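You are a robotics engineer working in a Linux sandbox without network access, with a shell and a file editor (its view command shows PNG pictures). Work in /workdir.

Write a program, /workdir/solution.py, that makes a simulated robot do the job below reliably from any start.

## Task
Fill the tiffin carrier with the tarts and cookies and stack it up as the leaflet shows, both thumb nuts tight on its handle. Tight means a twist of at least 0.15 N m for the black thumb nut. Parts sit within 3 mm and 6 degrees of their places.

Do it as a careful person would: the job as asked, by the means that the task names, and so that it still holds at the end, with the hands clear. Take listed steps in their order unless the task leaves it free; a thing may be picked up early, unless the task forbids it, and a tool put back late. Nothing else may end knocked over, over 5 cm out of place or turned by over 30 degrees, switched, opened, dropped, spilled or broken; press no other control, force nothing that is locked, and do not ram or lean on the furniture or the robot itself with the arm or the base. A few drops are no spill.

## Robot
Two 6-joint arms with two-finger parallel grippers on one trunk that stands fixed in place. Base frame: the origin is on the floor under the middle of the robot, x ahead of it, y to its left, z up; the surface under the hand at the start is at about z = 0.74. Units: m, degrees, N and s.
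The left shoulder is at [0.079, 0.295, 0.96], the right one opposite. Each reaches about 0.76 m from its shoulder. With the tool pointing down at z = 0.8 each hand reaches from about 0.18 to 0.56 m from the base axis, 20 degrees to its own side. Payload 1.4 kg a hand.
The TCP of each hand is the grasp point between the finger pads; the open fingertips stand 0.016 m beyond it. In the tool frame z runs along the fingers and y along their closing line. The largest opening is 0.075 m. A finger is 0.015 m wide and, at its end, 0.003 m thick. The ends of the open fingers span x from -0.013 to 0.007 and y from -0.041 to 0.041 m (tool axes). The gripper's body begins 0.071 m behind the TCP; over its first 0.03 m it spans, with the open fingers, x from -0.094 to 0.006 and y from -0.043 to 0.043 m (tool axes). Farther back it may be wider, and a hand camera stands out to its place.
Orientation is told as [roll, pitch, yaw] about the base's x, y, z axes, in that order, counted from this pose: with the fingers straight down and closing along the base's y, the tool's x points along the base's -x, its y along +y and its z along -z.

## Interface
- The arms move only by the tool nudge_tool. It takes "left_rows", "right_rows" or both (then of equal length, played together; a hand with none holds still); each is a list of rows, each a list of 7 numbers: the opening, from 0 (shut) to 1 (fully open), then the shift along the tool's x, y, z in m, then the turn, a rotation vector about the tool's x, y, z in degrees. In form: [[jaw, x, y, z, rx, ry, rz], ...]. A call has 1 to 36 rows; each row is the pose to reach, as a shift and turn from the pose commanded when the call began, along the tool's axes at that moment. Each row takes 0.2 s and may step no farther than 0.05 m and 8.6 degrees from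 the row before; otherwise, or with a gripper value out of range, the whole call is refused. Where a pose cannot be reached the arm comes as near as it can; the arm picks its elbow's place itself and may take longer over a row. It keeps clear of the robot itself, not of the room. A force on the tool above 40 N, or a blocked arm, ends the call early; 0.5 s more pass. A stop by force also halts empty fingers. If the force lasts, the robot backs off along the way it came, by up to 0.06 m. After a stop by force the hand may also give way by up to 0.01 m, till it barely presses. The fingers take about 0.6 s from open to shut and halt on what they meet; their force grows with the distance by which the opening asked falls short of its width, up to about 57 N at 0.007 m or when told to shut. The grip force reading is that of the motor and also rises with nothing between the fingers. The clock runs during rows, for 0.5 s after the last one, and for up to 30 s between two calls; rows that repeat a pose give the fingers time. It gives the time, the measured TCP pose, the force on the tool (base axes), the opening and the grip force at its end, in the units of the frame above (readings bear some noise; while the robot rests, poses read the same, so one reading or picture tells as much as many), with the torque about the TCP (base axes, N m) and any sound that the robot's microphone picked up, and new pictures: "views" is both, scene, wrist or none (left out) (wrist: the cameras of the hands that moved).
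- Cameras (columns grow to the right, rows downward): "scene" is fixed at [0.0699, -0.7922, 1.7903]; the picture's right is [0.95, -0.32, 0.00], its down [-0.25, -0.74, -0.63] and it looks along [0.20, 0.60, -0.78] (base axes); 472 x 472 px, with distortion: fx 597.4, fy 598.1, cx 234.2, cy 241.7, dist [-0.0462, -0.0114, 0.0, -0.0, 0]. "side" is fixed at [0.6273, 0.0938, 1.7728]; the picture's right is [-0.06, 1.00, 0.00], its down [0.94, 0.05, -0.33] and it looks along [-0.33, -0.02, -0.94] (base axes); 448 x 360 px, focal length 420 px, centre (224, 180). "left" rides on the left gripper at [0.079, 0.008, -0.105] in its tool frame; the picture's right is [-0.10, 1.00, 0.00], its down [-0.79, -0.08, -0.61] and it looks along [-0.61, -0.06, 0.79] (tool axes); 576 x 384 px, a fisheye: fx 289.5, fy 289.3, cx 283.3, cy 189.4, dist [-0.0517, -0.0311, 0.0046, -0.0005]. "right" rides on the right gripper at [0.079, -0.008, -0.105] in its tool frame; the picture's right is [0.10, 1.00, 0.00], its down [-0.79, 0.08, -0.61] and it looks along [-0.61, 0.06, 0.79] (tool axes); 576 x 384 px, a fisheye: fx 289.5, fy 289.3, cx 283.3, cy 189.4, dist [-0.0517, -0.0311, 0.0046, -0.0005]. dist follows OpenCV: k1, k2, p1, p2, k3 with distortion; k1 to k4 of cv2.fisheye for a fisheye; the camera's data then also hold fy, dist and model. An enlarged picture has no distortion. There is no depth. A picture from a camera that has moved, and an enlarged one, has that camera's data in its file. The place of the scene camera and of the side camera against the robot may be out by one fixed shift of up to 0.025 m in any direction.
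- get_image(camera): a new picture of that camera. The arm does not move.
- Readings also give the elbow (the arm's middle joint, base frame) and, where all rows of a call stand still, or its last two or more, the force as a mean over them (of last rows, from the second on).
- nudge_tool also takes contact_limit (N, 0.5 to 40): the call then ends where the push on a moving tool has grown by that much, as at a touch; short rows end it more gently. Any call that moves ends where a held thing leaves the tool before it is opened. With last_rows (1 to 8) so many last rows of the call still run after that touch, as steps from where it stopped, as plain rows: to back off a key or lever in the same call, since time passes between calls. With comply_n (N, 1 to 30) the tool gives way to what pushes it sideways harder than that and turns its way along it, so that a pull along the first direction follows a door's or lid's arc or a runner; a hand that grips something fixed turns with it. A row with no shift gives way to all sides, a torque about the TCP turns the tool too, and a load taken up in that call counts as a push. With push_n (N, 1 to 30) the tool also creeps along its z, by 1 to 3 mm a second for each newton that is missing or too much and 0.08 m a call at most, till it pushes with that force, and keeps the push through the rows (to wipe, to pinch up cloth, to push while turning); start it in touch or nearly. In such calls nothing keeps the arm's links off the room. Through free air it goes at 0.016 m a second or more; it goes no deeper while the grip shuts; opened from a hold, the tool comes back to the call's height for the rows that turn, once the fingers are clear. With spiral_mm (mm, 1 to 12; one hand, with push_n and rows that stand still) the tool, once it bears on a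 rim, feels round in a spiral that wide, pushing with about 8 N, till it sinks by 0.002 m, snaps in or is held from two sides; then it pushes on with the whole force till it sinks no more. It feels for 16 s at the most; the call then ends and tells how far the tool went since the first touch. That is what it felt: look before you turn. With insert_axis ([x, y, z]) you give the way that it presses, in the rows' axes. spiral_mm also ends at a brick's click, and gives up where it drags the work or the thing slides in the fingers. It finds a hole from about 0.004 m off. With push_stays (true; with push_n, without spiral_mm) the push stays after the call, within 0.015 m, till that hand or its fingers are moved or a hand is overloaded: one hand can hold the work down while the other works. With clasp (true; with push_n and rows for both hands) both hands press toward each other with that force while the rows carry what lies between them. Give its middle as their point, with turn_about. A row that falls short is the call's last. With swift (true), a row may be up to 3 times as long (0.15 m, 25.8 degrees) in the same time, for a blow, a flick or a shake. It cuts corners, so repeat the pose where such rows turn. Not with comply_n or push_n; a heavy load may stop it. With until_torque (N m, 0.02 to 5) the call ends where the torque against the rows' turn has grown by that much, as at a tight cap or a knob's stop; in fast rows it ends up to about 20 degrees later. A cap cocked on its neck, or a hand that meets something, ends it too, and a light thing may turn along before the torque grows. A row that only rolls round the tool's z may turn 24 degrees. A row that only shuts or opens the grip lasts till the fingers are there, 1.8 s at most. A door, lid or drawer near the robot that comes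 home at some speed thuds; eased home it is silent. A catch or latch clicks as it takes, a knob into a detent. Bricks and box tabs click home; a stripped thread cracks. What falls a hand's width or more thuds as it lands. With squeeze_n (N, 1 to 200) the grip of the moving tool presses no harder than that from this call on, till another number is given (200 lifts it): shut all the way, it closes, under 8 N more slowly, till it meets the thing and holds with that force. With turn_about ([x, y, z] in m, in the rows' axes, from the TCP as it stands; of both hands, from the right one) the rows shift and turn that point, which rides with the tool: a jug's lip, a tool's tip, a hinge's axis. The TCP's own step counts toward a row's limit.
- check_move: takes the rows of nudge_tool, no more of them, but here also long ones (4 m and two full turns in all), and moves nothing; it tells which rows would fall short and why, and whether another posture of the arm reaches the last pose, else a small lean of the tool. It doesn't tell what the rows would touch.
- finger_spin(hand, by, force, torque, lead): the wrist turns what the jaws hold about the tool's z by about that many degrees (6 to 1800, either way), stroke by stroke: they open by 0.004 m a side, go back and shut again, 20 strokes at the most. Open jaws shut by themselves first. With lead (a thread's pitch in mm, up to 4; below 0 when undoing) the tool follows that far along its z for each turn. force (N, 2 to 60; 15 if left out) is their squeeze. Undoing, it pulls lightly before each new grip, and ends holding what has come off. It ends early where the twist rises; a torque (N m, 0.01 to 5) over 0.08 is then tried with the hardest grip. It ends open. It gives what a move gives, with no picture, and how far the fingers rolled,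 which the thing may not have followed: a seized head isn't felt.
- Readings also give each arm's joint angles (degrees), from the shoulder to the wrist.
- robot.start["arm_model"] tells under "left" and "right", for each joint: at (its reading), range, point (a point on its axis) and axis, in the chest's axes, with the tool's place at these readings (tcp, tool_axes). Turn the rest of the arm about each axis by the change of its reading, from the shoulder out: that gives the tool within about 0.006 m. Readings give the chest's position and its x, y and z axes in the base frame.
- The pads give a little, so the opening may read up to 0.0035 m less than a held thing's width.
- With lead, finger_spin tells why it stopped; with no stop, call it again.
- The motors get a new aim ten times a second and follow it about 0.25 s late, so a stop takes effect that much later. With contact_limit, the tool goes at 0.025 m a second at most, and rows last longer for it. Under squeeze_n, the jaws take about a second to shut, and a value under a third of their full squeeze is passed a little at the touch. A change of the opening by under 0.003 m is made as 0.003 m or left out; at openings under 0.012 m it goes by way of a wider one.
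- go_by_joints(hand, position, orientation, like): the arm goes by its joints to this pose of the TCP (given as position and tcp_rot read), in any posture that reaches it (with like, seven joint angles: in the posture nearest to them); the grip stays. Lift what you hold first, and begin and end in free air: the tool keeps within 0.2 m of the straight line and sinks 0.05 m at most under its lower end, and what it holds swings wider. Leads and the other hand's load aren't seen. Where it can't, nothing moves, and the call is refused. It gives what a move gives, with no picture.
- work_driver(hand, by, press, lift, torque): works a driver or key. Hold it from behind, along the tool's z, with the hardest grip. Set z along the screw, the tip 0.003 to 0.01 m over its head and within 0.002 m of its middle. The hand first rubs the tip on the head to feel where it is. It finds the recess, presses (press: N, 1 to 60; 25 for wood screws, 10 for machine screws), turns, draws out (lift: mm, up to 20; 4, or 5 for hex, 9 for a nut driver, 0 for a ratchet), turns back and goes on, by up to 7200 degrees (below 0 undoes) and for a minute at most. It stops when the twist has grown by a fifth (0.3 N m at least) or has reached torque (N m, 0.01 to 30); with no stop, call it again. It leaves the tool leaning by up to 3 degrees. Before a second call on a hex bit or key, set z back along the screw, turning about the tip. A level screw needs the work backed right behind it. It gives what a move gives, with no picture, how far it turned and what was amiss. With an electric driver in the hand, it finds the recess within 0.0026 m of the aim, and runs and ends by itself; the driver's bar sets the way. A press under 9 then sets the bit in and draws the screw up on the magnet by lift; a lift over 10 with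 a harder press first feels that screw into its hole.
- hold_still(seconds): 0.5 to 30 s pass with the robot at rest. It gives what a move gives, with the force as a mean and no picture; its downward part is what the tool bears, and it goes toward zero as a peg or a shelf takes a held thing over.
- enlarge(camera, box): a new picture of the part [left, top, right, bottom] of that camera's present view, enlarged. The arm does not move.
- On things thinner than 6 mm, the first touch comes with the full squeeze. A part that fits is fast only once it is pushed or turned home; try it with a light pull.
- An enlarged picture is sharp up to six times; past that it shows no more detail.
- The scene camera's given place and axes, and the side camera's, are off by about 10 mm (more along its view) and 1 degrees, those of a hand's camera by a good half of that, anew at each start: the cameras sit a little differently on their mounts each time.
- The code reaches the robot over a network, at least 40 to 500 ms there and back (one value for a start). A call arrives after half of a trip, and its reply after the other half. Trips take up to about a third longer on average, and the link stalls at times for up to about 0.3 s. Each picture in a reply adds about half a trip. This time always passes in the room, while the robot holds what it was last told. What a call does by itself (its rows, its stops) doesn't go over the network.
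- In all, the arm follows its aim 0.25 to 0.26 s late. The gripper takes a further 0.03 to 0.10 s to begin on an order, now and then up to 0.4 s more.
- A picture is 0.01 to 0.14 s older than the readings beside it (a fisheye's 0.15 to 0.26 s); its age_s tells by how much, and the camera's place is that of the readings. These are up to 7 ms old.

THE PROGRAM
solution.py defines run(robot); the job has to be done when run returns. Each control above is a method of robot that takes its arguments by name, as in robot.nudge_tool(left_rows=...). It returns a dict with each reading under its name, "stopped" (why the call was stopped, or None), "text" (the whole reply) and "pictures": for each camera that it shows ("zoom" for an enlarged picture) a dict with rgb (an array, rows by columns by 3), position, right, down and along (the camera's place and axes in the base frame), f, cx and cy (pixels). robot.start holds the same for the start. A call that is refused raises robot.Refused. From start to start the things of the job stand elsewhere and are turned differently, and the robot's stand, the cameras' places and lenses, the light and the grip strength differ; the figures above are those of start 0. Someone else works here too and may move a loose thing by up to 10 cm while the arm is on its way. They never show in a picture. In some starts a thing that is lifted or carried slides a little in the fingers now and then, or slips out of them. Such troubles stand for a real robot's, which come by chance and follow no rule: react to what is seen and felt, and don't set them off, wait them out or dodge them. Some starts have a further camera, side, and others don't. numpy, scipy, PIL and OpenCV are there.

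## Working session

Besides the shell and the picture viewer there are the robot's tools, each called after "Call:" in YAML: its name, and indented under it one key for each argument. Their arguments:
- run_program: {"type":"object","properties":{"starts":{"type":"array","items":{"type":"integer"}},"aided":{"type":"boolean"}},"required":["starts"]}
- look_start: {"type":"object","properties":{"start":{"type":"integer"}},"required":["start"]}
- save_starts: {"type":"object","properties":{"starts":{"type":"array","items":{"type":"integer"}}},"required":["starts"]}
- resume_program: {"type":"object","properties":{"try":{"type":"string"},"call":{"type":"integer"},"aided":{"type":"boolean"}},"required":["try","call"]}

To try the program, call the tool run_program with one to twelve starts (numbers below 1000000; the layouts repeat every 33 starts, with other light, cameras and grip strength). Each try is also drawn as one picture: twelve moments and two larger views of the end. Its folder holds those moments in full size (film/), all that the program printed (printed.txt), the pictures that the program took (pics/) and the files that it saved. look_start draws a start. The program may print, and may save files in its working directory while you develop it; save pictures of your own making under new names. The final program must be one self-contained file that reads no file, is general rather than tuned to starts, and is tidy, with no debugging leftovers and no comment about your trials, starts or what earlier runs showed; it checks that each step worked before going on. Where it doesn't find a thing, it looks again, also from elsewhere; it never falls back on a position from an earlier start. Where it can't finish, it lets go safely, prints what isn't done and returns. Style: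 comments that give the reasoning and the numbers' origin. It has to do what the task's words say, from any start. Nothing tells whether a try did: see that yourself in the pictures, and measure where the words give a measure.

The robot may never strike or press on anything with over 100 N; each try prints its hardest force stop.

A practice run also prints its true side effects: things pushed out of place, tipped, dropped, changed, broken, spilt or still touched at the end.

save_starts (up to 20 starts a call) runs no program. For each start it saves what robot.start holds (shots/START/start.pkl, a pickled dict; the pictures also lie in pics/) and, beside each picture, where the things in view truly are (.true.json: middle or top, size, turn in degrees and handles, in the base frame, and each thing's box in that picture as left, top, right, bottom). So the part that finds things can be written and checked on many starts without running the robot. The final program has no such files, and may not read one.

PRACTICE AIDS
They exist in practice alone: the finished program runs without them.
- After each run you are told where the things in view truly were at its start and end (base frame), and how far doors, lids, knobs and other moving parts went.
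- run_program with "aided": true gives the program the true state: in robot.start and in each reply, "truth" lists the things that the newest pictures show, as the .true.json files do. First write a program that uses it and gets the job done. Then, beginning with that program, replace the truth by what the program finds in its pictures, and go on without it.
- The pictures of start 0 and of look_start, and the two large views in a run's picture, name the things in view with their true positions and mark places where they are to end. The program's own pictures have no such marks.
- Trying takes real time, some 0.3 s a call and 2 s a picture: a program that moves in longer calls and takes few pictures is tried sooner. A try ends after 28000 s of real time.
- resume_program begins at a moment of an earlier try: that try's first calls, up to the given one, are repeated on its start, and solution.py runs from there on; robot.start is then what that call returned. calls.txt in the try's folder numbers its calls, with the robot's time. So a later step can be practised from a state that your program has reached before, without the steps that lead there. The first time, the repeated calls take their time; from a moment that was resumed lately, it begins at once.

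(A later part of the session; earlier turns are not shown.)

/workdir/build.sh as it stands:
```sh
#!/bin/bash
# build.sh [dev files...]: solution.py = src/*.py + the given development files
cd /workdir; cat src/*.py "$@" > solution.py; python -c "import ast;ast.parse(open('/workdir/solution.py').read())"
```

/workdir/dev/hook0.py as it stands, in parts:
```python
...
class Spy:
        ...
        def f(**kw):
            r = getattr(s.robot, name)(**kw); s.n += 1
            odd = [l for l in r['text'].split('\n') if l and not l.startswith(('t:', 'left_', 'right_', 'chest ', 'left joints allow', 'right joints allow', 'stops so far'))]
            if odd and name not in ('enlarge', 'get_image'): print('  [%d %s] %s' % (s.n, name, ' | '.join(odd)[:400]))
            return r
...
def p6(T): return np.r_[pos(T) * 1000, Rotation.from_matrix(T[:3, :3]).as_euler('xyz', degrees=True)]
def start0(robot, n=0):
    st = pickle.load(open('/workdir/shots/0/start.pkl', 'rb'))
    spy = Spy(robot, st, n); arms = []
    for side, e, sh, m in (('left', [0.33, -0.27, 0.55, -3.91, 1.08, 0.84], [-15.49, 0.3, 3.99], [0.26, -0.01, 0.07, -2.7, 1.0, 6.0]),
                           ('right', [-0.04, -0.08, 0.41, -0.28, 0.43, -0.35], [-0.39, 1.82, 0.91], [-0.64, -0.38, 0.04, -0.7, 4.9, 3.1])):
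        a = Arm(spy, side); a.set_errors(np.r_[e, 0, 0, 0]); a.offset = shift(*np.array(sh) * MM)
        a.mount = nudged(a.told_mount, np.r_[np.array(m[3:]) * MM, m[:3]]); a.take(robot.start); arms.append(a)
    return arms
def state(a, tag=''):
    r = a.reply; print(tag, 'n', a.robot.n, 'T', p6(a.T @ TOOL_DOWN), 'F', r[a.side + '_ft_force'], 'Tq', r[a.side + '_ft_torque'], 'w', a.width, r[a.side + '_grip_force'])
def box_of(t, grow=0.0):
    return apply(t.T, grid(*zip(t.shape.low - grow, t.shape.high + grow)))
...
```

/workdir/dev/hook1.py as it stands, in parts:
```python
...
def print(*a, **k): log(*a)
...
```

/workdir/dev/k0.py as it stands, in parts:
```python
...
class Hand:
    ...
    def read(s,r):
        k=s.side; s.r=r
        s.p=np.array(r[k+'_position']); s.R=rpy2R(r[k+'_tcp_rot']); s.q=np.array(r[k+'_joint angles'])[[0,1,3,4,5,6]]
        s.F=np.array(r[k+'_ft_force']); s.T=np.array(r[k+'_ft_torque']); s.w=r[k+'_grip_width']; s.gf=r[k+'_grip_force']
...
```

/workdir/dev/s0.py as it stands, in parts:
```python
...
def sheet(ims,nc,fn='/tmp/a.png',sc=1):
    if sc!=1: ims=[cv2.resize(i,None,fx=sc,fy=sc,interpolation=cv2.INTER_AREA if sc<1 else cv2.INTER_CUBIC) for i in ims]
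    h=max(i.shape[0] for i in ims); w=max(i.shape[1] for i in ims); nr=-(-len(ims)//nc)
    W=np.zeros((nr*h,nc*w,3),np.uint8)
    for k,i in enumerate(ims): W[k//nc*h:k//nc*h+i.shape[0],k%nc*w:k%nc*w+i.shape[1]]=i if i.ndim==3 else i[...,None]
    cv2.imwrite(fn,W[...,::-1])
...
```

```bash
                break
        self.let_go(arm)
        thing.T = self.carrier.T @ place
        view = arm.look(self.carrier.corners())
        self.refit_carrier(view)
        thing.T = self.carrier.T @ place
        if not self.refit_standing(thing, view):
            thing.examined = False
            raise Failed("the %s is not to be seen in the tier" % name)
        if norm(gap(thing.T, self.carrier.T @ place)[:2]) < IN_PLACE:
            self.filling.append(inv(self.carrier.T) @ thing.T)
            self.loose.remove(thing)


E
cat > src/k_nuts.py <<'E'
# ---------------------------------------------------------------------------------------------
# The nuts. Each hand turns the nut on its own side, in strokes about the rod with the fingers
# tilted, so that the hand passes over the handle and stays in its own half.
# ---------------------------------------------------------------------------------------------
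NUT_OPENING = 32 * MM
NUT_SEAT = shift(ROD_X, 0, LEVELS["nut"])
STROKE_STEP = 7.5
# The twist read at a tight nut, beyond that at a free one: the task's 0.15 N m with room for the joints' friction.
TIGHT = 0.26


def stroke_table():
    """For each tilt, the tool's poses round a nut, clockwise, and which of them clear the handle and the other hand."""
    shape = stack_on(stack_on(SHAPES["base"], "lid", shift(z=LEVELS["lid"])), "handle", shift(z=LEVELS["handle"]))
    balls, hand, table = shape.balls[norm(shape.balls[:, :2] - [ROD_X, 0]) > 13 * MM], Gripper.at(NUT_OPENING), {}
    for tilt in (35, 42, 50, 60):
        poses = np.array([Grasp((0, 0, 12), yaw, tilt, 6.5, 0, 0).T for yaw in np.arange(360, 0, -STROKE_STEP)])
        table[tilt] = poses, np.array([hand.clearance(T, balls) > 3 * MM and apply(T, hand.corners)[:, 0].min() > 6 * MM
                                       for T in NUT_SEAT @ poses])
    return table


STROKES = stroke_table()


def own_end(arm, T):
    """The carrier's pose T, turned by half if need be, so that this arm's rod is on its x axis."""
    return T if (T[1, 0] > 0) == (arm.side == "left") else T @ turn(z=180)


def best_stroke(arm, T):
    """The tool's poses, in the nut's frame, along the best stroke on a carrier at T; and its length in degrees."""
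    best = 0, []
    for tilt, (poses, clear) in STROKES.items():
        world = own_end(arm, T) @ NUT_SEAT @ poses
        run = []
        for pose, ok in zip(poses, clear & (np.minimum(arm.margin(world), arm.margin(raised(world, 0.025))) > 5)):
            run = run + [pose] if ok else []
            # Past 100 degrees a stroke gains little, and a steep hand sees and feels better than a flat one.
            worth = min(STROKE_STEP * (len(run) - 1), 100) * (1 - tilt / 100)
            if worth > best[0]:
                best = worth, run
    return best[1]


class Job(Stacker):
    def __init__(self, robot):
        super().__init__(robot)
        self.nuts = {}  # for each arm, the height of its nut on the rod

    def stroke_length(self, T):
        return STROKE_STEP * (min(len(best_stroke(arm, T)) for arm in self.arms) - 1)

    def seat_base(self):
        """A hand can't turn a nut that lies far off behind the handle, so such a base is first set nearer and crosswise."""
        base = self.carrier
        present = self.stroke_length(base.T)
        if present >= 60 and base.T[0, 3] < 0.55:
            return
        takes, best = self.takes(base, base.T), Move()
        for cost, place in self.free_places(base, {90 + d: (d / 15) ** 2 for d in span(30, 5)}, 12):
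            if self.stroke_length(place) >= min(present + 15, 60):
                best = min(best, self.best_move(base, takes, place @ SYMMETRIES["base"], HOVER, cost), key=lambda m: m.cost)
        if best.arm:
            self.pick(base, best)
            self.put_down(best.arm, best.end)
            self.refit_carrier(best.arm.look(base.corners(8 * MM)))

    def nut_of(self, arm):
        return Thing("nut", "nut", own_end(arm, self.carrier.T) @ shift(ROD_X, 0, self.nuts[arm]))

    def things(self, but=None):
        return super().things(but) + [self.nut_of(arm) for arm in self.nuts]

    def start_nut(self):
        """Slip a nut over a free rod, down to where the thread begins."""
        seats = {arm: inv(self.carrier.T) @ own_end(arm, self.carrier.T) @ NUT_SEAT for arm in self.arms if arm not in self.nuts}
        arm, place = self.fetch("nut", list(seats.values()), 0.025)
        owner, thing = min(seats, key=lambda a: norm(pos(seats[a]) - pos(place))), arm.load
        self.thread(arm, place)
        # It slides on by 8 mm.
        arm.play_poses(arm.T, [raised(arm.T, -d) for d in np.arange(1, 5) * MM])
        self.let_go(arm)
        self.loose.remove(thing)
        self.nuts[owner] = ROD_TOP - 8 * MM
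        if not self.look_at_nut(arm, owner) or self.nuts[owner] > ROD_TOP - 3 * MM:
            del self.nuts[owner]
            raise Lost("the nut did not stay on its rod")

    def look_at_nut(self, arm, owner):
        """Measure how high the owner's nut is on its rod, and tell whether it is there at all."""
        near = self.carrier.balls()[:, :3]
        view = arm.look(np.r_[self.nut_of(owner).corners(8 * MM), near[near[:, 2] > TABLE + 0.06]])
        self.refit_carrier(view)
        nut = self.nut_of(owner)
        seen = refit(nut, view, [0.4, 0.4, 3, 0.3, 0.3, 0.3], grid([0], [0], span(8 * MM, 0.5 * MM), [0], [0], [0]), [self.carrier])
        self.nuts[owner] = (inv(self.carrier.T) @ nut.T)[2, 3]
        return seen

    def stroke_poses(self, arm, most):
        """The middle part, most degrees long at the most, of the best stroke on this arm's nut."""
        run = best_stroke(arm, self.carrier.T)
        if len(run) < 3:
            raise Failed("the %s hand cannot turn its nut" % arm.side)
        count = min(len(run), 1 + round(most / STROKE_STEP))
        return [self.nut_of(arm).T @ T for T in run[(len(run) - count) // 2:][:count]]

    def straddle(self, arm, most):
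        """Set the open fingers about the arm's nut at the beginning of a stroke, and give the stroke."""
        arm.opening = NUT_OPENING
        first = self.stroke_poses(arm, most)[0]
        d = gap(arm.T, first)
        if norm(d[:3]) > 8 * MM or norm(d[3:]) > 12:
            self.route(arm, raised(first, 25 * MM))
            self.look_at_nut(arm, arm)
            arm.follow([self.stroke_poses(arm, most)[0]], pace=0.008, rest=0, shake=True)
        if not self.look_at_nut(arm, arm):
            raise Failed("the nut is not to be seen on its rod")
        poses = self.stroke_poses(arm, most)
        arm.follow([poses[0]], pace=0.008, rest=0, shake=True)
        arm.settle(poses[0], within=0.8 * MM, tries=2)
        return poses

    @staticmethod
    def twist(arm):
        return arm.reply[arm.side + "_ft_torque"][2]

    def run_down(self, arm):
        """Spin the nut down to 1 mm over its seat. Were it seated alone, it would tip the lid up at the other rod."""
        self.park(self.other(arm))
        free, heights = [], []
        for _ in range(40):
            poses = self.straddle(arm, 100)
            left = self.nuts[arm] - LEVELS["nut"] - MM
            heights.append(left)
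            if left < 0.15 * MM:
                break
            if len(heights) > 5 and heights[-6] - left < 0.5 * MM:
                raise Failed("the nut does not go down its thread")
            # The thread's pitch is 1 mm. A squeeze of 12 N slips at 0.1 N m, before the carrier would turn along.
            for _ in range(min(4, math.ceil(left / MM * 360 / (STROKE_STEP * (len(poses) - 1))))):
                arm.opening = 0
                arm.play_poses(poses[0], poses + poses[-1:] * 2, squeeze_n=12)
                free.append(self.twist(arm))
                arm.opening = NUT_OPENING
                arm.play_poses(poses[-1], poses[::-1])
                if free[-1] > np.median(free) + 0.07:
                    return
        arm.free_twist = np.median(free) if free else 0.05

    def tighten(self):
        """Turn the nuts in turn, with the other hand holding the carrier by its nut, till both are tight."""
        strokes, tight = {arm: self.straddle(arm, 55) for arm in self.arms}, 0
        for arm in self.arms:
            arm.grip(0, squeeze_n=45)
        for arm in self.arms * 14:
            poses, twists = strokes[arm], []
            for k in range(1, len(poses)):
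                arm.play_poses(poses[k - 1], [poses[k]] * 3)
                twists.append(self.twist(arm) - 0.05)
                if twists[-1] > TIGHT:
                    break
            tight = tight + 1 if twists[-1] > TIGHT else 0
            arm.opening = NUT_OPENING
            arm.play_poses(poses[k], poses[k::-1])
            if tight == 3:
                break
            strokes[arm] = self.straddle(arm, 55)
            arm.grip(0)
        for arm in self.arms:
            arm.grip(NUT_OPENING)
        for arm in self.arms:
            arm.follow([raised(arm.T, 25 * MM)], pace=0.01)
        if tight < 3:
            raise Failed("the nuts did not come tight")

    def steps(self):
        """The leaflet's steps: what each is, whether it is done, and a piece of work toward it."""
        for tier, pastry in zip(TIERS, PASTRIES):
            yield "the %s tier" % tier, lambda: tier in self.stacked, lambda: (self.stacked or self.seat_base(), self.stack(tier))
            yield "the %s pastries" % pastry, lambda: len(self.filling) == 4, lambda: self.fill(pastry)
        for name in ("lid", "handle"):
            yield "the " + name, lambda: name in self.stacked, lambda: self.stack(name)
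        yield "the nuts", lambda: len(self.nuts) == 2, self.start_nut
        yield "tightening the nuts", lambda: "nut" in self.stacked, self.fasten

    def fasten(self):
        for arm in self.arms:
            self.run_down(arm)
        self.tighten()
        self.stacked.append("nut")


E
cat > dev/x15.py <<'E'
VERBOSE = False
def run(robot):
    J = make(robot)
    if not J.carrier: J.first_survey(); checkpoint(J)
    for what, done, work in J.steps():
        if what in J.finished: continue
        while not done():
            print('=====', what, J.arms[0].robot.n); work(); checkpoint(J)
        J.finished.append(what); checkpoint(J)
    for a in J.arms: J.park(a)
E
cat > dev/hook1.py <<'E'
# ---- development only: logging and checkpoints ----
import os, glob, builtins
VERBOSE = False
RESUME = None
LOG = open('log.txt', 'w')
def log(*a): builtins.print(*a, file=LOG); LOG.flush()
_print = builtins.print
def print(*a, **k): log(*a)
def f1(x): return ' '.join('%.1f' % v for v in np.ravel(x))
CUR = {}
def make(robot):
    if RESUME:
        J, n, start = pickle.load(open(RESUME, 'rb')); spy = Spy(robot, start, n)
        for a in J.arms: a.robot = spy; a.take(robot.start)
    else:
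        J = Job(Spy(robot)); J.finished = []
    CUR['J'] = J; return J
def checkpoint(J):
    spy = J.arms[0].robot; keep = [(a.robot, a.reply) for a in J.arms]
    for a in J.arms: a.robot = None; a.reply = None
    try: open('ck_%04d.pkl' % spy.n, 'wb').write(dumps((J, spy.n, spy.start)))
    finally:
        for a, (r, q) in zip(J.arms, keep): a.robot = r; a.reply = q
import io, sys, types
_mod = types.ModuleType('sol'); sys.modules['sol'] = _mod
for _k, _c in list(globals().items()):
    if isinstance(_c, type) and _c.__module__ == Thing.__module__ and _k != 'Thing': _c.__module__ = 'sol'; setattr(_mod, _k, _c)
Thing.__module__ = 'sol'; _mod.Thing = Thing
dumps = pickle.dumps
def N(): return CUR['J'].arms[0].robot.n
_fit = fit
def fit(thing, views, spread, others=(), steps=None, blur=0.7 * MM):
    T, s = _fit(thing, views, spread, others, steps, blur); CUR['fit'] = T, s; return T, s
_refit = refit
def refit(thing, view, spread, steps, others=()):
    T0 = thing.T; ok = _refit(thing, view, spread, steps, others); T, s = CUR['fit']
    log('   %d fit %s %.2f d %s%s' % (N(), thing.name, s, f1(d6(T0, T)), '' if ok else '  FAILED'))
    view.drawn = getattr(view, 'drawn', []) + [thing.at(T)]
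    overlay(view, view.drawn[-3:], '%04d' % N())
    return ok
_examine = examine
def examine(thing, views, floor, others=()):
    t0 = time.time(); r = _examine(thing, views, floor, others); overlay(views[0], [r[0]], '%04d' % N())
    log('   %d examine %s doubt %.2f -> %s lean %.0f score %.2f lead %.2f d %s (%.1fs)' % (N(), thing.name, thing.doubt, r[0].name, lean(r[0].T), r[1], r[2], f1((r[0].middle - thing.middle) * 1000), time.time() - t0)); return r
def wrap_method(cls, name, before=None, after=None):
    f = getattr(cls, name)
    def g(s, *a, **k):
        if before: before(s, *a, **k)
        t0 = time.time(); r = f(s, *a, **k); CUR['dt'] = time.time() - t0
        if after: after(s, r, *a, **k)
        return r
    setattr(cls, name, g)
def yt(T): return 'yaw %.0f tilt %.0f' % (heading(np.cross(T[:3, 1], UP)), math.degrees(math.atan2(T[:3, 2] @ unit(np.cross(T[:3, 1], UP)), -T[2, 2])))
wrap_method(Handler, 'pick', lambda s, t, m: log(' %d pick %s at %s lean %.0f %s cost %.1f %s -> %s' % (N(), t.name, f1(pos(t.T) * 1000), lean(t.T), m.arm.side, m.cost, yt(m.start @ m.grasp.T), m.end is not None and '%s lean %.0f %s' % (f1(pos(m.end) * 1000), lean(m.end), yt(m.end @ m.grasp.T)))))
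wrap_method(Arm, 'grip', None, lambda a, r, o, *p, **k: log('   %d grip %.1f -> %.1f F %.1f' % (N(), o * 1000, a.width * 1000, a.reply[a.side + '_grip_force'])))
wrap_method(Handler, 'refit_load', None, lambda s, r, a, v: log('      in hand', f1(d6(inv(a.grasp.T), a.held))))
wrap_method(Stacker, 'misses', None, lambda s, r, t, p: log('      misses', f1(r * 1000)))
wrap_method(Job, 'look_at_nut', None, lambda s, r, a, o: log('      nut %s %.2f carrier %s' % (o.side, s.nuts[o] * 1000, f1(p6(s.carrier.T)))))
wrap_method(Job, 'stroke_poses', None, lambda s, r, a, m: CUR.__setitem__('stroke', '%s %s .. %s' % (a.side, yt(r[0]), yt(r[-1]))))
wrap_method(Job, 'straddle', None, lambda s, r, a, m: log('    stroke', CUR['stroke']))
_tw = Job.twist
def twist(arm): r = _tw(arm); log('      twist %s %.3f w %.1f %s F %s' % (arm.side, r, arm.width * 1000, yt(arm.T), f1(arm.reply[arm.side + '_ft_force']))); return r
Job.twist = staticmethod(twist)
wrap_method(Room, 'take_stock', None, lambda s, r, f: log(' stock', f1(p6(s.carrier.T)[[0, 1, 5]]), '; '.join('%s %s %.2f' % (t.name, f1(pos(t.T) * 1000), t.doubt) for t in s.loose)))
E
./build.sh dev/hook0.py dev/hook1.py dev/x15.py
cat > /tmp/t.py <<'E'
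exec(open('/workdir/dev/s0.py').read())
for t,(P,ok) in STROKES.items(): print(t,''.join('#' if o else '.' for o in ok))
for i in range(33):
    J=mock(i,Job); print(i,p6(J.carrier.T)[[0,1,5]].round(),J.stroke_length(J.carrier.T),[(len(r),round(math.degrees(math.acos(-r[0][2,2])))) if r else 0 for r in (best_stroke(a,J.carrier.T) for a in J.arms)])
E
OMP_NUM_THREADS=1 python /tmp/t.py
```

```text
35 ...........###########################..........
42 ...........###########################..........
50 ...........###########################..........
60 ...........###########################..........
0 [440.  50. -90.] 105.0 [(15, 35), (15, 35)]
1 [414. 100. -95.] 105.0 [(15, 35), (15, 35)]
2 [513.  78. -93.] 105.0 [(15, 35), (15, 35)]
3 [586. -12. -92.] 82.5 [(12, 42), (13, 42)]
4 [540. 100. -90.] 90.0 [(15, 35), (13, 42)]
5 [487. 109.  -5.] 7.5 [(15, 35), (2, 60)]
6 [479.  98. -86.] 105.0 [(15, 35), (15, 35)]
7 [440.  60. -82.] 105.0 [(15, 35), (15, 35)]
8 [538.  45. -89.] 90.0 [(15, 35), (13, 35)]
9 [484.  88. -92.] 105.0 [(15, 35), (15, 35)]
10 [ 519.  -15. -103.] 82.5 [(12, 35), (15, 35)]
11 [440. -50. -90.] 105.0 [(15, 35), (15, 35)]
12 [604.  88. 160.] -7.5 [(15, 35), 0]
13 [505.  99. -78.] 90.0 [(15, 35), (13, 42)]
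14 [492.   8.   4.] 15.0 [(3, 60), (15, 35)]
15 [503.  59. -92.] 105.0 [(15, 35), (15, 35)]
16 [456. 142.  21.] 37.5 [(6, 35), (15, 35)]
17 [537. -46. -91.] 90.0 [(13, 35), (15, 35)]
18 [463.  -7. -94.] 105.0 [(15, 35), (15, 35)]
19 [461. -36. -91.] 105.0 [(15, 35), (15, 35)]
20 [433.  91. -92.] 105.0 [(15, 35), (15, 35)]
21 [526.  66. -91.] 97.5 [(15, 35), (14, 35)]
22 [466.  11. -96.] 105.0 [(15, 35), (15, 35)]
23 [622. 138. -75.] 52.5 [(13, 35), (8, 60)]
24 [468.   1. -92.] 105.0 [(15, 35), (15, 35)]
25 [438.   4. -98.] 105.0 [(15, 35), (15, 35)]
26 [559. 100. -21.] 7.5 [(15, 35), (2, 60)]
27 [531. 140. -95.] 97.5 [(14, 35), (15, 50)]
28 [461.  43. -97.] 105.0 [(15, 35), (15, 35)]
29 [443.   6.   9.] 30.0 [(5, 42), (15, 35)]
30 [449.  83. -86.] 105.0 [(15, 35), (15, 35)]
31 [500. -16.  -8.] 15.0 [(15, 35), (3, 50)]
32 [462. -57.  -8.] 22.5 [(15, 35), (4, 35)]
```

Call:
run_program:
  starts: [0]

```text
start 0: the program crashed; ended at 121 s after 33 calls; force stops 0; side effects: none; picture: runs/027_start0/film.png
truly, at the start (base frame, m): tiffin carrier base middle [0.44, 0.05, 0.803], turned -90.0 degrees; green tiffin tier middle [0.304, 0.433, 0.755], turned 18.0 degrees; baked pineapple tart middle [0.394, -0.184, 0.759], turned 106.0 degrees; baked pineapple tart middle [0.228, -0.188, 0.751], turned -98.0 degrees; baked pineapple tart middle [0.243, 0.108, 0.751], turned -37.0 degrees; baked pineapple tart middle [0.553, -0.034, 0.751], turned 155.0 degrees; yellow tiffin tier middle [0.262, 0.234, 0.755], turned -75.0 degrees; chocolate tart middle [0.506, -0.097, 0.754], turned -96.0 degrees; chocolate tart middle [0.554, 0.081, 0.751], turned -48.0 degrees; chocolate tart middle [0.627, -0.234, 0.751], turned 127.0 degrees; chocolate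 tart middle [0.33, -0.331, 0.751], turned -125.0 degrees; pink tiffin tier middle [0.497, 0.372, 0.755], turned 0.0 degrees; cashew cookie middle [0.253, -0.009, 0.751], turned 142.0 degrees; cashew cookie middle [0.51, -0.17, 0.751], turned 29.0 degrees; cashew cookie middle [0.276, -0.278, 0.751], turned 82.0 degrees; cashew cookie middle [0.27, -0.337, 0.751], turned -170.0 degrees
truly, at the end (base frame, m): tiffin carrier base middle [0.44, 0.05, 0.803], turned -90.0 degrees; green tiffin tier middle [0.304, 0.433, 0.755], turned 18.0 degrees; baked pineapple tart middle [0.394, -0.184, 0.759], turned 106.0 degrees; baked pineapple tart middle [0.228, -0.188, 0.751], turned -98.0 degrees; baked pineapple tart middle [0.243, 0.108, 0.751], turned -37.0 degrees; baked pineapple tart middle [0.553, -0.034, 0.751], turned 155.0 degrees; yellow tiffin tier middle [0.262, 0.234, 0.755], turned -75.0 degrees; chocolate tart middle [0.506, -0.097, 0.754], turned -96.0 degrees; chocolate tart middle [0.554, 0.081, 0.751], turned -48.0 degrees; chocolate tart middle [0.627, -0.234, 0.751], turned 127.0 degrees; chocolate tart middle [0.33, -0.331, 0.751], turned -125.0 degrees; pink tiffin tier middle [0.497, 0.372, 0.755], turned 0.0 degrees; cashew cookie middle [0.253, -0.009, 0.751], turned 142.0 degrees; cashew cookie middle [0.51, -0.17, 0.751], turned 29.0 degrees; cashew cookie middle [0.276, -0.278, 0.751], turned 82.0 degrees; cashew cookie middle [0.27, -0.337, 0.751], turned -170.0 degrees
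Traceback (most recent call last):
  File "solution.py", line 2119, in run
    print('=====', what, J.arms[0].robot.n); work(); checkpoint(J)
                                             ~~~~^^
  File "solution.py", line 1954, in <lambda>
    yield "the %s tier" % tier, lambda: tier in self.stacked, lambda: (self.stacked or self.seat_base(), self.stack(tier))
                                                                                                         ~~~~~~~~~~^^^^^^
  File "solution.py", line 1716, in stack
    arm, place = self.fetch(name, [shift(z=LEVELS[name])], ROD_TOP - HOLES[kind] - LEVELS[name] + 0.01)
                 ~~~~~~~~~~^^^^^^^^^^^^^^^^^^^^^^^^^^^^^^^^^^^^^^^^^^^^^^^^^^^^^^^^^^^^^^^^^^^^^^^^^^^^
  File "solution.py", line 1653, in fetch
    if self.pick(thing, move):
       ~~~~~~~~~^^^^^^^^^^^^^
  File "solution.py", line 2096, in g
    t0 = time.time(); r = f(s, *a, **k); CUR['dt'] = time.time() - t0
                          ~^^^^^^^^^^^^
  File "solution.py", line 1562, in pick
    if not self.refit_standing(thing, view):
           ~~~~~~~~~~~~~~~~~~~^^^^^^^^^^^^^
  File "solution.py", line 1516, in refit_standing
    return refit(thing, view, [5, 5, 4, 0.7, 0.7, 3], steps_around(view, thing.middle, 9 * MM, 9 * MM, MM, 4.5), others)
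  File "solution.py", line 2083, in refit
    T0 = thing.T; ok = _refit(thing, view, spread, steps, others); T, s = CUR['fit']
                       ~~~~~~^^^^^^^^^^^^^^^^^^^^^^^^^^^^^^^^^^^^
  File "solution.py", line 2016, in refit
    T, s = fit(t, [v], spread, others=others, steps=steps_around(v, t.middle, across, deep, .001, yaw)); print('  fit', t.name, d6(t.T, T), '%.2f' % s); t.T = T
                                                    ~~~~~~~~~~~~^^^^^^^^^^^^^^^^^^^^^^^^^^^^^^^^^^^^^^
  File "solution.py", line 567, in steps_around
    g = grid(span(across, step), span(across, step), span(deep, 3 * step), span(yaw, yaw_step))
             ~~~~^^^^^^^^^^^^^^
  File "solution.py", line 112, in span
    n = int(round(half / step))
                  ~~~~~^~~~~~
TypeError: unsupported operand type(s) for /: 'list' and 'float'
```

```bash
cd /workdir && cp dev/hook0.py dev/hook0_old.py && python - <<'E'
s=open('dev/hook0.py').read()
s=s[:s.index('def start0(')]+s[s.index('def state('):s.index('def box_of')]
open('dev/hook0.py','w').write(s)
E
./build.sh dev/hook0.py dev/hook1.py dev/x15.py
```

```text
(no output)
```

Call:
run_program:
  starts: [0]

```text
start 0: the program crashed; ended at 1633 s after 602 calls; force stops 0; side effects: tiffin chocolate1 broken; picture: runs/028_start0/film.png
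truly, at the start (base frame, m): tiffin carrier base middle [0.44, 0.05, 0.803], turned -90.0 degrees; green tiffin tier middle [0.304, 0.433, 0.755], turned 18.0 degrees; baked pineapple tart middle [0.394, -0.184, 0.759], turned 106.0 degrees; baked pineapple tart middle [0.228, -0.188, 0.751], turned -98.0 degrees; baked pineapple tart middle [0.243, 0.108, 0.751], turned -37.0 degrees; baked pineapple tart middle [0.553, -0.034, 0.751], turned 155.0 degrees; yellow tiffin tier middle [0.262, 0.234, 0.755], turned -75.0 degrees; chocolate tart middle [0.506, -0.097, 0.754], turned -96.0 degrees; chocolate tart middle [0.554, 0.081, 0.751], turned -48.0 degrees; chocolate tart middle [0.627, -0.234, 0.751], turned 127.0 degrees; chocolate tart middle [0.33, -0.331, 0.751], turned -125.0 degrees; pink tiffin tier middle [0.497, 0.372, 0.755], turned 0.0 degrees; cashew cookie middle [0.253, -0.009, 0.751], turned 142.0 degrees; cashew cookie middle [0.51, -0.17, 0.751], turned 29.0 degrees; cashew cookie middle [0.276, -0.278, 0.751], turned 82.0 degrees; cashew cookie middle [0.27, -0.337, 0.751], turned -170.0 degrees
truly, at the end (base frame, m): tiffin carrier base middle [0.44, 0.05, 0.803], turned -90.0 degrees; green tiffin tier middle [0.441, 0.051, 0.763], turned -90.0 degrees; baked pineapple tart middle [0.419, 0.073, 0.763], turned 12.0 degrees; baked pineapple tart middle [0.42, 0.029, 0.763], turned -72.0 degrees; baked pineapple tart middle [0.463, 0.071, 0.763], turned -176.0 degrees; yellow tiffin tier middle [0.44, 0.05, 0.793], turned -90.0 degrees; chocolate tart middle [0.506, -0.097, 0.754], turned -96.0 degrees; chocolate tart middle [0.453, 0.025, 0.793], turned -118.0 degrees; chocolate tart middle [0.627, -0.234, 0.751], turned 127.0 degrees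; chocolate tart middle [0.33, -0.331, 0.751], turned -125.0 degrees; pink tiffin tier middle [0.497, 0.372, 0.755], turned 0.0 degrees; cashew cookie middle [0.253, -0.009, 0.751], turned 142.0 degrees; cashew cookie middle [0.51, -0.17, 0.751], turned 29.0 degrees; cashew cookie middle [0.276, -0.278, 0.751], turned 82.0 degrees; cashew cookie middle [0.27, -0.337, 0.751], turned -170.0 degrees; blue tiffin lid middle [0.489, 0.216, 0.754], turned 165.0 degrees
Traceback (most recent call last):
  File "solution.py", line 2068, in run
    print('=====', what, J.arms[0].robot.n); work(); checkpoint(J)
                                             ~~~~^^
  File "solution.py", line 1955, in <lambda>
    yield "the %s pastries" % pastry, lambda: len(self.filling) == 4, lambda: self.fill(pastry)
                                                                              ~~~~~~~~~^^^^^^^^
  File "solution.py", line 1749, in fill
    arm, place = self.fetch(name, self.free_compartments(), 0.04)
                 ~~~~~~~~~~^^^^^^^^^^^^^^^^^^^^^^^^^^^^^^^^^^^^^^
  File "solution.py", line 1653, in fetch
    if self.pick(thing, move):
       ~~~~~~~~~^^^^^^^^^^^^^
  File "solution.py", line 2045, in g
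    t0 = time.time(); r = f(s, *a, **k); CUR['dt'] = time.time() - t0
                          ~^^^^^^^^^^^^
  File "solution.py", line 1578, in pick
    arm.follow([raised(low, HOVER)], pace=0.012)
    ~~~~~~~~~~^^^^^^^^^^^^^^^^^^^^^^^^^^^^^^^^^^
  File "solution.py", line 727, in follow
    done = all(self.play([inv(aims[i]) @ T for T in aims[i + 1:i + 37]], **options) for i in range(0, len(aims) - 1, 36))
  File "solution.py", line 727, in <genexpr>
    done = all(self.play([inv(aims[i]) @ T for T in aims[i + 1:i + 37]], **options) for i in range(0, len(aims) - 1, 36))
               ~~~~~~~~~^^^^^^^^^^^^^^^^^^^^^^^^^^^^^^^^^^^^^^^^^^^^^^^^^^^^^^^^^^^
  File "solution.py", line 702, in play
    raise Lost("the %s slipped from the fingers" % name)
sol.Lost: the chocolate slipped from the fingers
```

```bash
cd /workdir/runs/028_start0 && wc -l log.txt && grep -v "^   [0-9]* fit\|in hand\|misses" log.txt | cut -c1-170 | head -90
```

```text
472 log.txt
 stock 439.9 49.7 89.1 yellow 263.2 236.7 740.0 0.00; green 307.6 435.8 740.0 0.00; pink 500.6 372.7 740.0 0.00; lid 490.7 215.9 740.0 0.00; handle 338.9 43.4 740.0 0.00;
===== the green tier 30
 30 pick green at 307.6 435.8 740.0 lean 0 left cost 3.0 yaw 108 tilt 10 -> 439.9 49.7 748.0 lean 0 yaw -1 tilt 10
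   37 grip 0.0 -> 2.1 F 57.0
   49 grip 11.0 -> 11.1 F 0.1
===== the pineapple pastries 51
 51 pick pineapple at 552.4 -36.0 740.0 lean 0 right cost 5.3 yaw 19 tilt 30 -> 461.4 70.7 754.5 lean 0 yaw 49 tilt 30
   54 examine pineapple doubt 0.04 -> pineapple lean 0 score 0.67 lead 0.23 d 1.0 3.9 1.8 (0.3s)
 54 pick pineapple at 553.4 -32.0 741.8 lean 0 right cost 4.7 yaw 19 tilt 30 -> 461.4 70.7 754.5 lean 0 yaw 49 tilt 30
   64 grip 0.0 -> 24.6 F 3.1
   75 grip 35.4 -> 35.7 F 0.1
===== the pineapple pastries 77
 77 pick pineapple at 456.0 71.0 756.5 lean 0 right cost 13.7 yaw 49 tilt 30 -> 460.6 74.8 757.1 lean 0 yaw 49 tilt 31
   88 grip 0.0 -> 23.8 F 5.1
   99 grip 35.4 -> 35.8 F 0.0
===== the pineapple pastries 101
 101 pick pineapple at 457.2 73.9 756.6 lean 0 right cost 11.5 yaw 48 tilt 30 -> 460.1 74.9 757.2 lean 0 yaw 48 tilt 31
   109 grip 0.0 -> 22.4 F 6.6
   120 grip 35.4 -> 35.4 F 0.1
===== the pineapple pastries 122
 122 pick pineapple at 457.7 74.3 756.4 lean 0 right cost 10.2 yaw 48 tilt 30 -> 460.5 74.3 757.1 lean 0 yaw 48 tilt 31
   134 grip 0.0 -> 23.2 F 4.3
   145 grip 35.4 -> 35.3 F 0.1
===== the pineapple pastries 147
 147 pick pineapple at 224.3 -187.5 740.0 lean 0 left cost 7.9 yaw -150 tilt 40 -> 459.6 29.8 756.6 lean 0 yaw -31 tilt 40
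   151 examine pineapple doubt 0.05 -> pineapple lean 1 score 0.58 lead 0.18 d -6.2 -3.7 6.1 (0.5s)
 151 pick pineapple at 217.8 -191.4 746.1 lean 1 left cost 5.4 yaw -94 tilt 31 -> 459.6 29.8 756.6 lean 0 yaw -50 tilt 30
   159 grip 0.0 -> 23.2 F 6.6
   179 grip 35.4 -> 35.3 F 0.0
===== the pineapple pastries 181
 181 pick pineapple at 455.1 26.9 754.0 lean 0 left cost 13.0 yaw -35 tilt 30 -> 460.9 24.8 754.8 lean 1 yaw -50 tilt 31
   192 grip 0.0 -> 22.7 F 7.0
   210 grip 35.4 -> 35.7 F 0.1
===== the pineapple pastries 212
 212 pick pineapple at 458.6 24.6 754.1 lean 0 left cost 9.5 yaw -50 tilt 30 -> 460.9 25.2 754.8 lean 1 yaw -50 tilt 31
   220 grip 0.0 -> 23.7 F 5.3
   239 grip 35.4 -> 35.7 F 0.2
===== the pineapple pastries 241
 241 pick pineapple at 242.4 110.5 740.0 lean 0 right cost 6.2 yaw 86 tilt 30 -> 416.6 70.2 754.1 lean 1 yaw 130 tilt 30
   245 examine pineapple doubt 0.07 -> pineapple lean 0 score 0.66 lead 0.21 d -2.4 4.4 4.2 (0.4s)
 245 pick pineapple at 239.8 115.0 744.2 lean 0 right cost 5.9 yaw 86 tilt 31 -> 416.6 70.2 754.1 lean 1 yaw 130 tilt 30
   252 grip 0.0 -> 23.0 F 6.6
   263 grip 35.4 -> 34.9 F 0.1
===== the pineapple pastries 265
 265 pick pineapple at 416.7 70.5 755.8 lean 0 left cost 13.7 yaw -57 tilt 30 -> 413.4 28.3 756.4 lean 1 yaw -132 tilt 30
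   275 grip 0.0 -> 23.7 F 4.8
   288 grip 35.4 -> 35.7 F 0.0
===== the pineapple pastries 290
 290 pick pineapple at 415.0 22.4 754.5 lean 0 left cost 12.3 yaw -132 tilt 30 -> 414.3 25.1 755.1 lean 1 yaw -132 tilt 31
   297 grip 0.0 -> 23.8 F 4.8
   308 grip 35.4 -> 35.8 F 0.1
===== the pineapple pastries 310
 310 pick pineapple at 418.7 27.9 754.4 lean 0 right cost 14.7 yaw 57 tilt 20 -> 415.4 70.3 754.8 lean 1 yaw 147 tilt 21
   320 grip 0.0 -> 24.6 F 3.5
   340 grip 35.4 -> 35.7 F 0.1
===== the pineapple pastries 342
 342 pick pineapple at 419.0 74.0 756.3 lean 0 left cost 10.9 yaw -42 tilt 30 -> 413.2 28.1 756.7 lean 1 yaw -132 tilt 30
   350 grip 0.0 -> 22.7 F 6.7
   360 grip 35.4 -> 35.7 F 0.1
===== the pineapple pastries 362
 362 pick pineapple at 394.0 -184.0 748.0 lean 0 right cost 10.1 yaw 30 tilt 10 -> 415.2 70.0 755.0 lean 0 yaw -61 tilt 10
   366 examine pineapple doubt 0.21 -> pineapple lean 0 score 0.64 lead 0.14 d -1.8 2.4 -0.1 (0.4s)
 366 pick pineapple at 392.1 -181.5 747.9 lean 0 right cost 9.8 yaw 30 tilt 10 -> 415.2 70.0 755.0 lean 0 yaw -61 tilt 10
   372 grip 0.0 -> 23.9 F 5.3
   386 grip 35.4 -> 35.8 F 0.1
===== the yellow tier 388
 388 pick yellow at 263.2 236.7 740.0 lean 0 right cost 1.5 yaw 104 tilt 30 -> 439.8 49.8 782.6 lean 0 yaw 89 tilt 30
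   403 grip 0.0 -> 2.0 F 57.5
   419 grip 11.0 -> 11.1 F 0.0
===== the chocolate pastries 421
 421 pick chocolate at 554.1 79.2 740.0 lean 0 left cost 3.4 yaw -60 tilt 30 -> 459.0 30.1 786.3 lean 1 yaw -46 tilt 30
   424 examine chocolate doubt 0.03 -> chocolate lean 1 score 0.80 lead 0.18 d 0.0 -2.4 1.7 (0.4s)
 424 pick chocolate at 554.2 76.5 741.7 lean 1 left cost 3.0 yaw -60 tilt 31 -> 459.0 30.1 786.3 lean 1 yaw -46 tilt 30
   432 grip 0.0 -> 23.9 F 5.1
   443 grip 35.4 -> 35.0 F 0.0
===== the chocolate pastries 445
 445 pick chocolate at 458.8 26.9 784.1 lean 0 left cost 9.2 yaw -46 tilt 30 -> 461.7 25.8 784.9 lean 1 yaw -46 tilt 31
   455 grip 0.0 -> 24.8 F 3.8
   468 grip 35.4 -> 35.8 F 0.1
===== the chocolate pastries 470
 470 pick chocolate at 458.8 24.4 784.5 lean 0 left cost 8.4 yaw -31 tilt 30 -> 461.5 25.4 785.1 lean 1 yaw -46 tilt 30
   481 grip 0.0 -> 23.4 F 6.3
   491 grip 35.4 -> 35.4 F 0.1
===== the chocolate pastries 493
 493 pick chocolate at 457.9 24.4 784.4 lean 0 left cost 7.4 yaw -31 tilt 30 -> 461.2 25.6 785.1 lean 1 yaw -46 tilt 30
   499 grip 0.0 -> 23.7 F 5.1
   514 grip 35.4 -> 35.7 F 0.0
===== the chocolate pastries 516
 516 pick chocolate at 458.6 24.7 784.4 lean 0 left cost 7.6 yaw -31 tilt 30 -> 461.9 26.0 785.1 lean 1 yaw -46 tilt 31
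   524 grip 0.0 -> 23.9 F 5.3
```

```bash
cd /workdir/runs/028_start0 && sed -n '1,75p' log.txt | cut -c1-150 | tail -72; tail -25 log.txt | cut -c1-200; python - <<'E'
exec(open('/workdir/dev/s0.py').read())
import os
fs=sorted(glob.glob('o_0*.jpg')); fs=[f for f in fs if 50<int(f[2:6])<101]; print(fs)
sheet([cv2.resize(cv2.imread(f)[...,::-1],(400,400)) for f in fs[:12]],4)
E
```

```text
   33 fit green 0.80 d -2.8 3.1 1.4 0.9 0.4 -0.2
   35 fit green 0.80 d 0.4 0.0 0.0 0.9 0.4 -0.0
   37 grip 0.0 -> 2.1 F 57.0
   39 fit green 0.81 d -1.1 0.0 -0.2 0.1 -0.1 -0.3
      in hand 0.0 1.9 0.6 0.0 0.0 0.2
   41 fit green 0.81 d -1.0 -1.4 0.2 -0.0 0.2 0.0
      in hand 1.0 0.5 0.3 0.0 0.2 0.1
   41 fit base 0.68 d -0.3 -0.1 3.0 -0.4 0.0 0.1
   43 fit green 0.82 d -0.2 -0.3 -0.6 -0.0 0.1 -0.0
      in hand 1.2 0.2 0.8 0.1 0.3 0.2
   43 fit base 0.68 d -0.1 -0.4 -0.2 -0.5 -0.1 0.1
      misses 0.1 0.0 -0.2 0.1 0.3 -0.9
   45 fit green 0.80 d -0.2 0.1 0.3 -0.0 -0.0 -0.0
      in hand 1.4 0.3 0.5 0.1 0.3 0.2
   45 fit base 0.67 d -0.1 -0.1 0.5 -0.4 -0.2 0.7
      misses 0.3 -1.7 -2.3 0.3 0.4 -2.3
   47 fit green 0.83 d -0.2 0.2 -1.0 -0.0 2.3 -0.2
      in hand 1.8 0.5 1.5 0.1 2.6 0.4
   47 fit base 0.75 d -0.5 0.2 -0.7 -0.3 0.0 -0.7
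   49 grip 11.0 -> 11.1 F 0.1
   51 fit base 0.73 d -0.0 -0.8 0.4 -0.0 -0.3 0.3
   51 fit base 0.69 d 0.0 0.0 -0.4 0.0 -0.0 -0.1
   51 fit green 0.77 d 0.0 0.0 0.0 -0.1 -0.0 0.1
===== the pineapple pastries 51
 51 pick pineapple at 552.4 -36.0 740.0 lean 0 right cost 5.3 yaw 19 tilt 30 -> 461.4 70.7 754.5 lean 0 yaw 49 tilt 30
   54 examine pineapple doubt 0.04 -> pineapple lean 0 score 0.67 lead 0.23 d 1.0 3.9 1.8 (0.3s)
 54 pick pineapple at 553.4 -32.0 741.8 lean 0 right cost 4.7 yaw 19 tilt 30 -> 461.4 70.7 754.5 lean 0 yaw 49 tilt 30
   56 fit pineapple 0.68 d 1.0 0.0 1.1 -0.0 -0.0 0.0
   58 fit pineapple 0.64 d -0.3 0.5 1.5 0.4 -0.1 -0.0
   64 grip 0.0 -> 24.6 F 3.1
   66 fit pineapple 0.49 d 2.0 1.4 0.3 -3.1 -1.2 0.4
      in hand 1.0 -0.2 1.6 0.2 0.4 -0.0
   68 fit pineapple 0.59 d -0.4 0.9 -2.0 0.2 -3.3 0.0
      in hand 1.7 0.5 3.7 0.2 0.4 -0.0
   68 fit base 0.78 d -1.0 4.2 2.4 0.3 0.2 -0.1
   71 fit pineapple 0.70 d -0.1 -0.4 0.7 1.2 0.0 -0.0
      in hand 1.6 0.4 2.9 0.2 0.4 -0.0
   71 fit base 0.76 d -0.1 0.3 0.0 0.4 0.1 0.0
   75 grip 35.4 -> 35.7 F 0.1
   77 fit base 0.76 d 0.3 -0.2 0.1 0.4 0.1 0.1
   77 fit pineapple 0.85 d -4.6 -3.8 -0.5 0.0 0.0 -0.0
===== the pineapple pastries 77
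 77 pick pineapple at 456.0 71.0 756.5 lean 0 right cost 13.7 yaw 49 tilt 30 -> 460.6 74.8 757.1 lean 0 yaw 49 tilt 31
   79 fit base 0.75 d -0.3 0.3 0.1 0.4 0.1 0.0
   79 fit pineapple 0.81 d -0.4 0.1 -0.2 0.0 0.0 -0.0
   82 fit base 0.78 d -0.2 -0.2 -0.2 0.3 0.2 -0.0
   82 fit pineapple 0.79 d -0.3 -0.2 0.0 -0.0 0.0 -0.0
   88 grip 0.0 -> 23.8 F 5.1
   90 fit pineapple 0.51 d 1.2 -0.8 -1.8 -2.3 -0.8 -0.0
      in hand 0.9 -0.5 1.9 -0.0 -0.1 -0.1
   92 fit pineapple 0.62 d 0.3 0.1 -0.1 -2.2 -0.0 0.0
      in hand 0.7 -0.7 2.2 -0.0 -0.1 -0.1
   92 fit base 0.74 d -0.3 -0.2 -0.3 0.4 0.1 -0.4
   95 fit pineapple 0.76 d -0.6 0.2 1.2 -0.2 0.2 -0.0
      in hand 0.3 -0.0 1.1 -0.0 -0.1 -0.1
   95 fit base 0.75 d 0.3 0.2 0.3 0.5 -0.2 -0.0
   99 grip 35.4 -> 35.8 F 0.0
   101 fit base 0.73 d -0.2 0.1 0.1 0.4 -0.0 0.1
   101 fit pineapple 0.84 d -3.0 -1.0 -0.4 0.1 -0.0 -0.0
===== the pineapple pastries 101
 101 pick pineapple at 457.2 73.9 756.6 lean 0 right cost 11.5 yaw 48 tilt 30 -> 460.1 74.9 757.2 lean 0 yaw 48 tilt 31
   103 fit base 0.73 d 0.6 0.1 0.4 0.4 -0.1 -0.1
   103 fit pineapple 0.84 d 0.6 -0.0 -0.3 0.0 0.0 0.0
   105 fit base 0.76 d -0.3 -0.5 -0.5 0.5 -0.2 0.2
   105 fit pineapple 0.78 d -0.8 -1.2 -0.0 0.2 -0.1 0.0
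   109 grip 0.0 -> 22.4 F 6.6
   111 fit pineapple 0.46 d 2.4 2.0 -1.6 -2.4 -0.3 -0.0
      in hand -0.9 -0.6 2.6 0.1 0.1 -0.0
   113 fit pineapple 0.58 d 0.0 0.3 0.1 -1.3 -0.2 0.0
      in hand -1.2 -0.4 2.6 0.1 0.1 -0.0
   113 fit base 0.75 d -0.1 0.1 -0.0 0.3 0.0 -0.1
   116 fit pineapple 0.75 d 0.3 0.3 0.2 0.1 -2.0 -0.0
   572 fit base 0.76 d -0.8 -0.9 -0.5 -0.6 -0.0 -0.2
   572 fit chocolate 0.59 d 0.0 -1.5 0.1 0.0 0.1 0.0
   576 grip 0.0 -> 21.7 F 2.6
   578 fit chocolate 0.54 d 4.6 0.5 -2.3 3.5 -0.5 0.1
      in hand -1.0 2.6 3.6 0.1 0.2 0.1
   580 fit chocolate 0.58 d -0.2 -0.4 1.1 -0.8 -1.8 0.0
      in hand -1.8 2.2 2.9 0.1 0.2 0.1
   580 fit base 0.77 d 1.3 0.1 -0.1 -0.7 -0.2 -0.0
   583 fit chocolate 0.62 d -2.1 -3.4 0.2 -0.7 1.2 0.0
      in hand -2.6 -1.7 3.4 0.1 0.2 0.1
   583 fit base 0.71 d -0.5 0.4 0.1 -0.6 -0.1 0.2
   587 fit chocolate 0.66 d -0.2 -0.3 0.2 -0.5 2.6 -0.0
      in hand -2.8 -2.0 3.3 0.1 0.2 0.1
   587 fit base 0.72 d -0.0 -0.2 -0.2 -0.6 -0.1 -0.1
   589 grip 35.4 -> 35.7 F 0.0
   591 fit base 0.75 d 0.2 0.5 0.4 -0.5 -0.1 0.1
   591 fit chocolate 0.64 d -1.7 5.6 -0.6 0.1 -0.2 -0.0
===== the chocolate pastries 591
 591 pick chocolate at 459.6 31.6 784.0 lean 0 left cost 10.8 yaw -61 tilt 30 -> 461.3 26.0 784.8 lean 1 yaw -46 tilt 30
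   593 fit base 0.74 d 0.4 -0.1 0.5 -0.3 -0.2 -0.1
   593 fit chocolate 0.58 d -5.6 1.6 -0.2 -0.1 0.0 0.0
   595 fit base 0.72 d -0.1 0.3 -0.1 -0.2 -0.2 0.1
   595 fit chocolate 0.53 d -4.1 3.5 -0.3 0.1 -0.0 0.0
   601 grip 0.0 -> 21.3 F 2.1
  [602 nudge_tool] stopped in row 5 (left hand): the held thing left the tool; the commanded pose is now the measured one
['o_0051.jpg', 'o_0054.jpg', 'o_0056.jpg', 'o_0058.jpg', 'o_0066.jpg', 'o_0068.jpg', 'o_0071.jpg', 'o_0077.jpg', 'o_0079.jpg', 'o_0082.jpg', 'o_0090.jpg', 'o_0092.jpg', 'o_0095.jpg']
```

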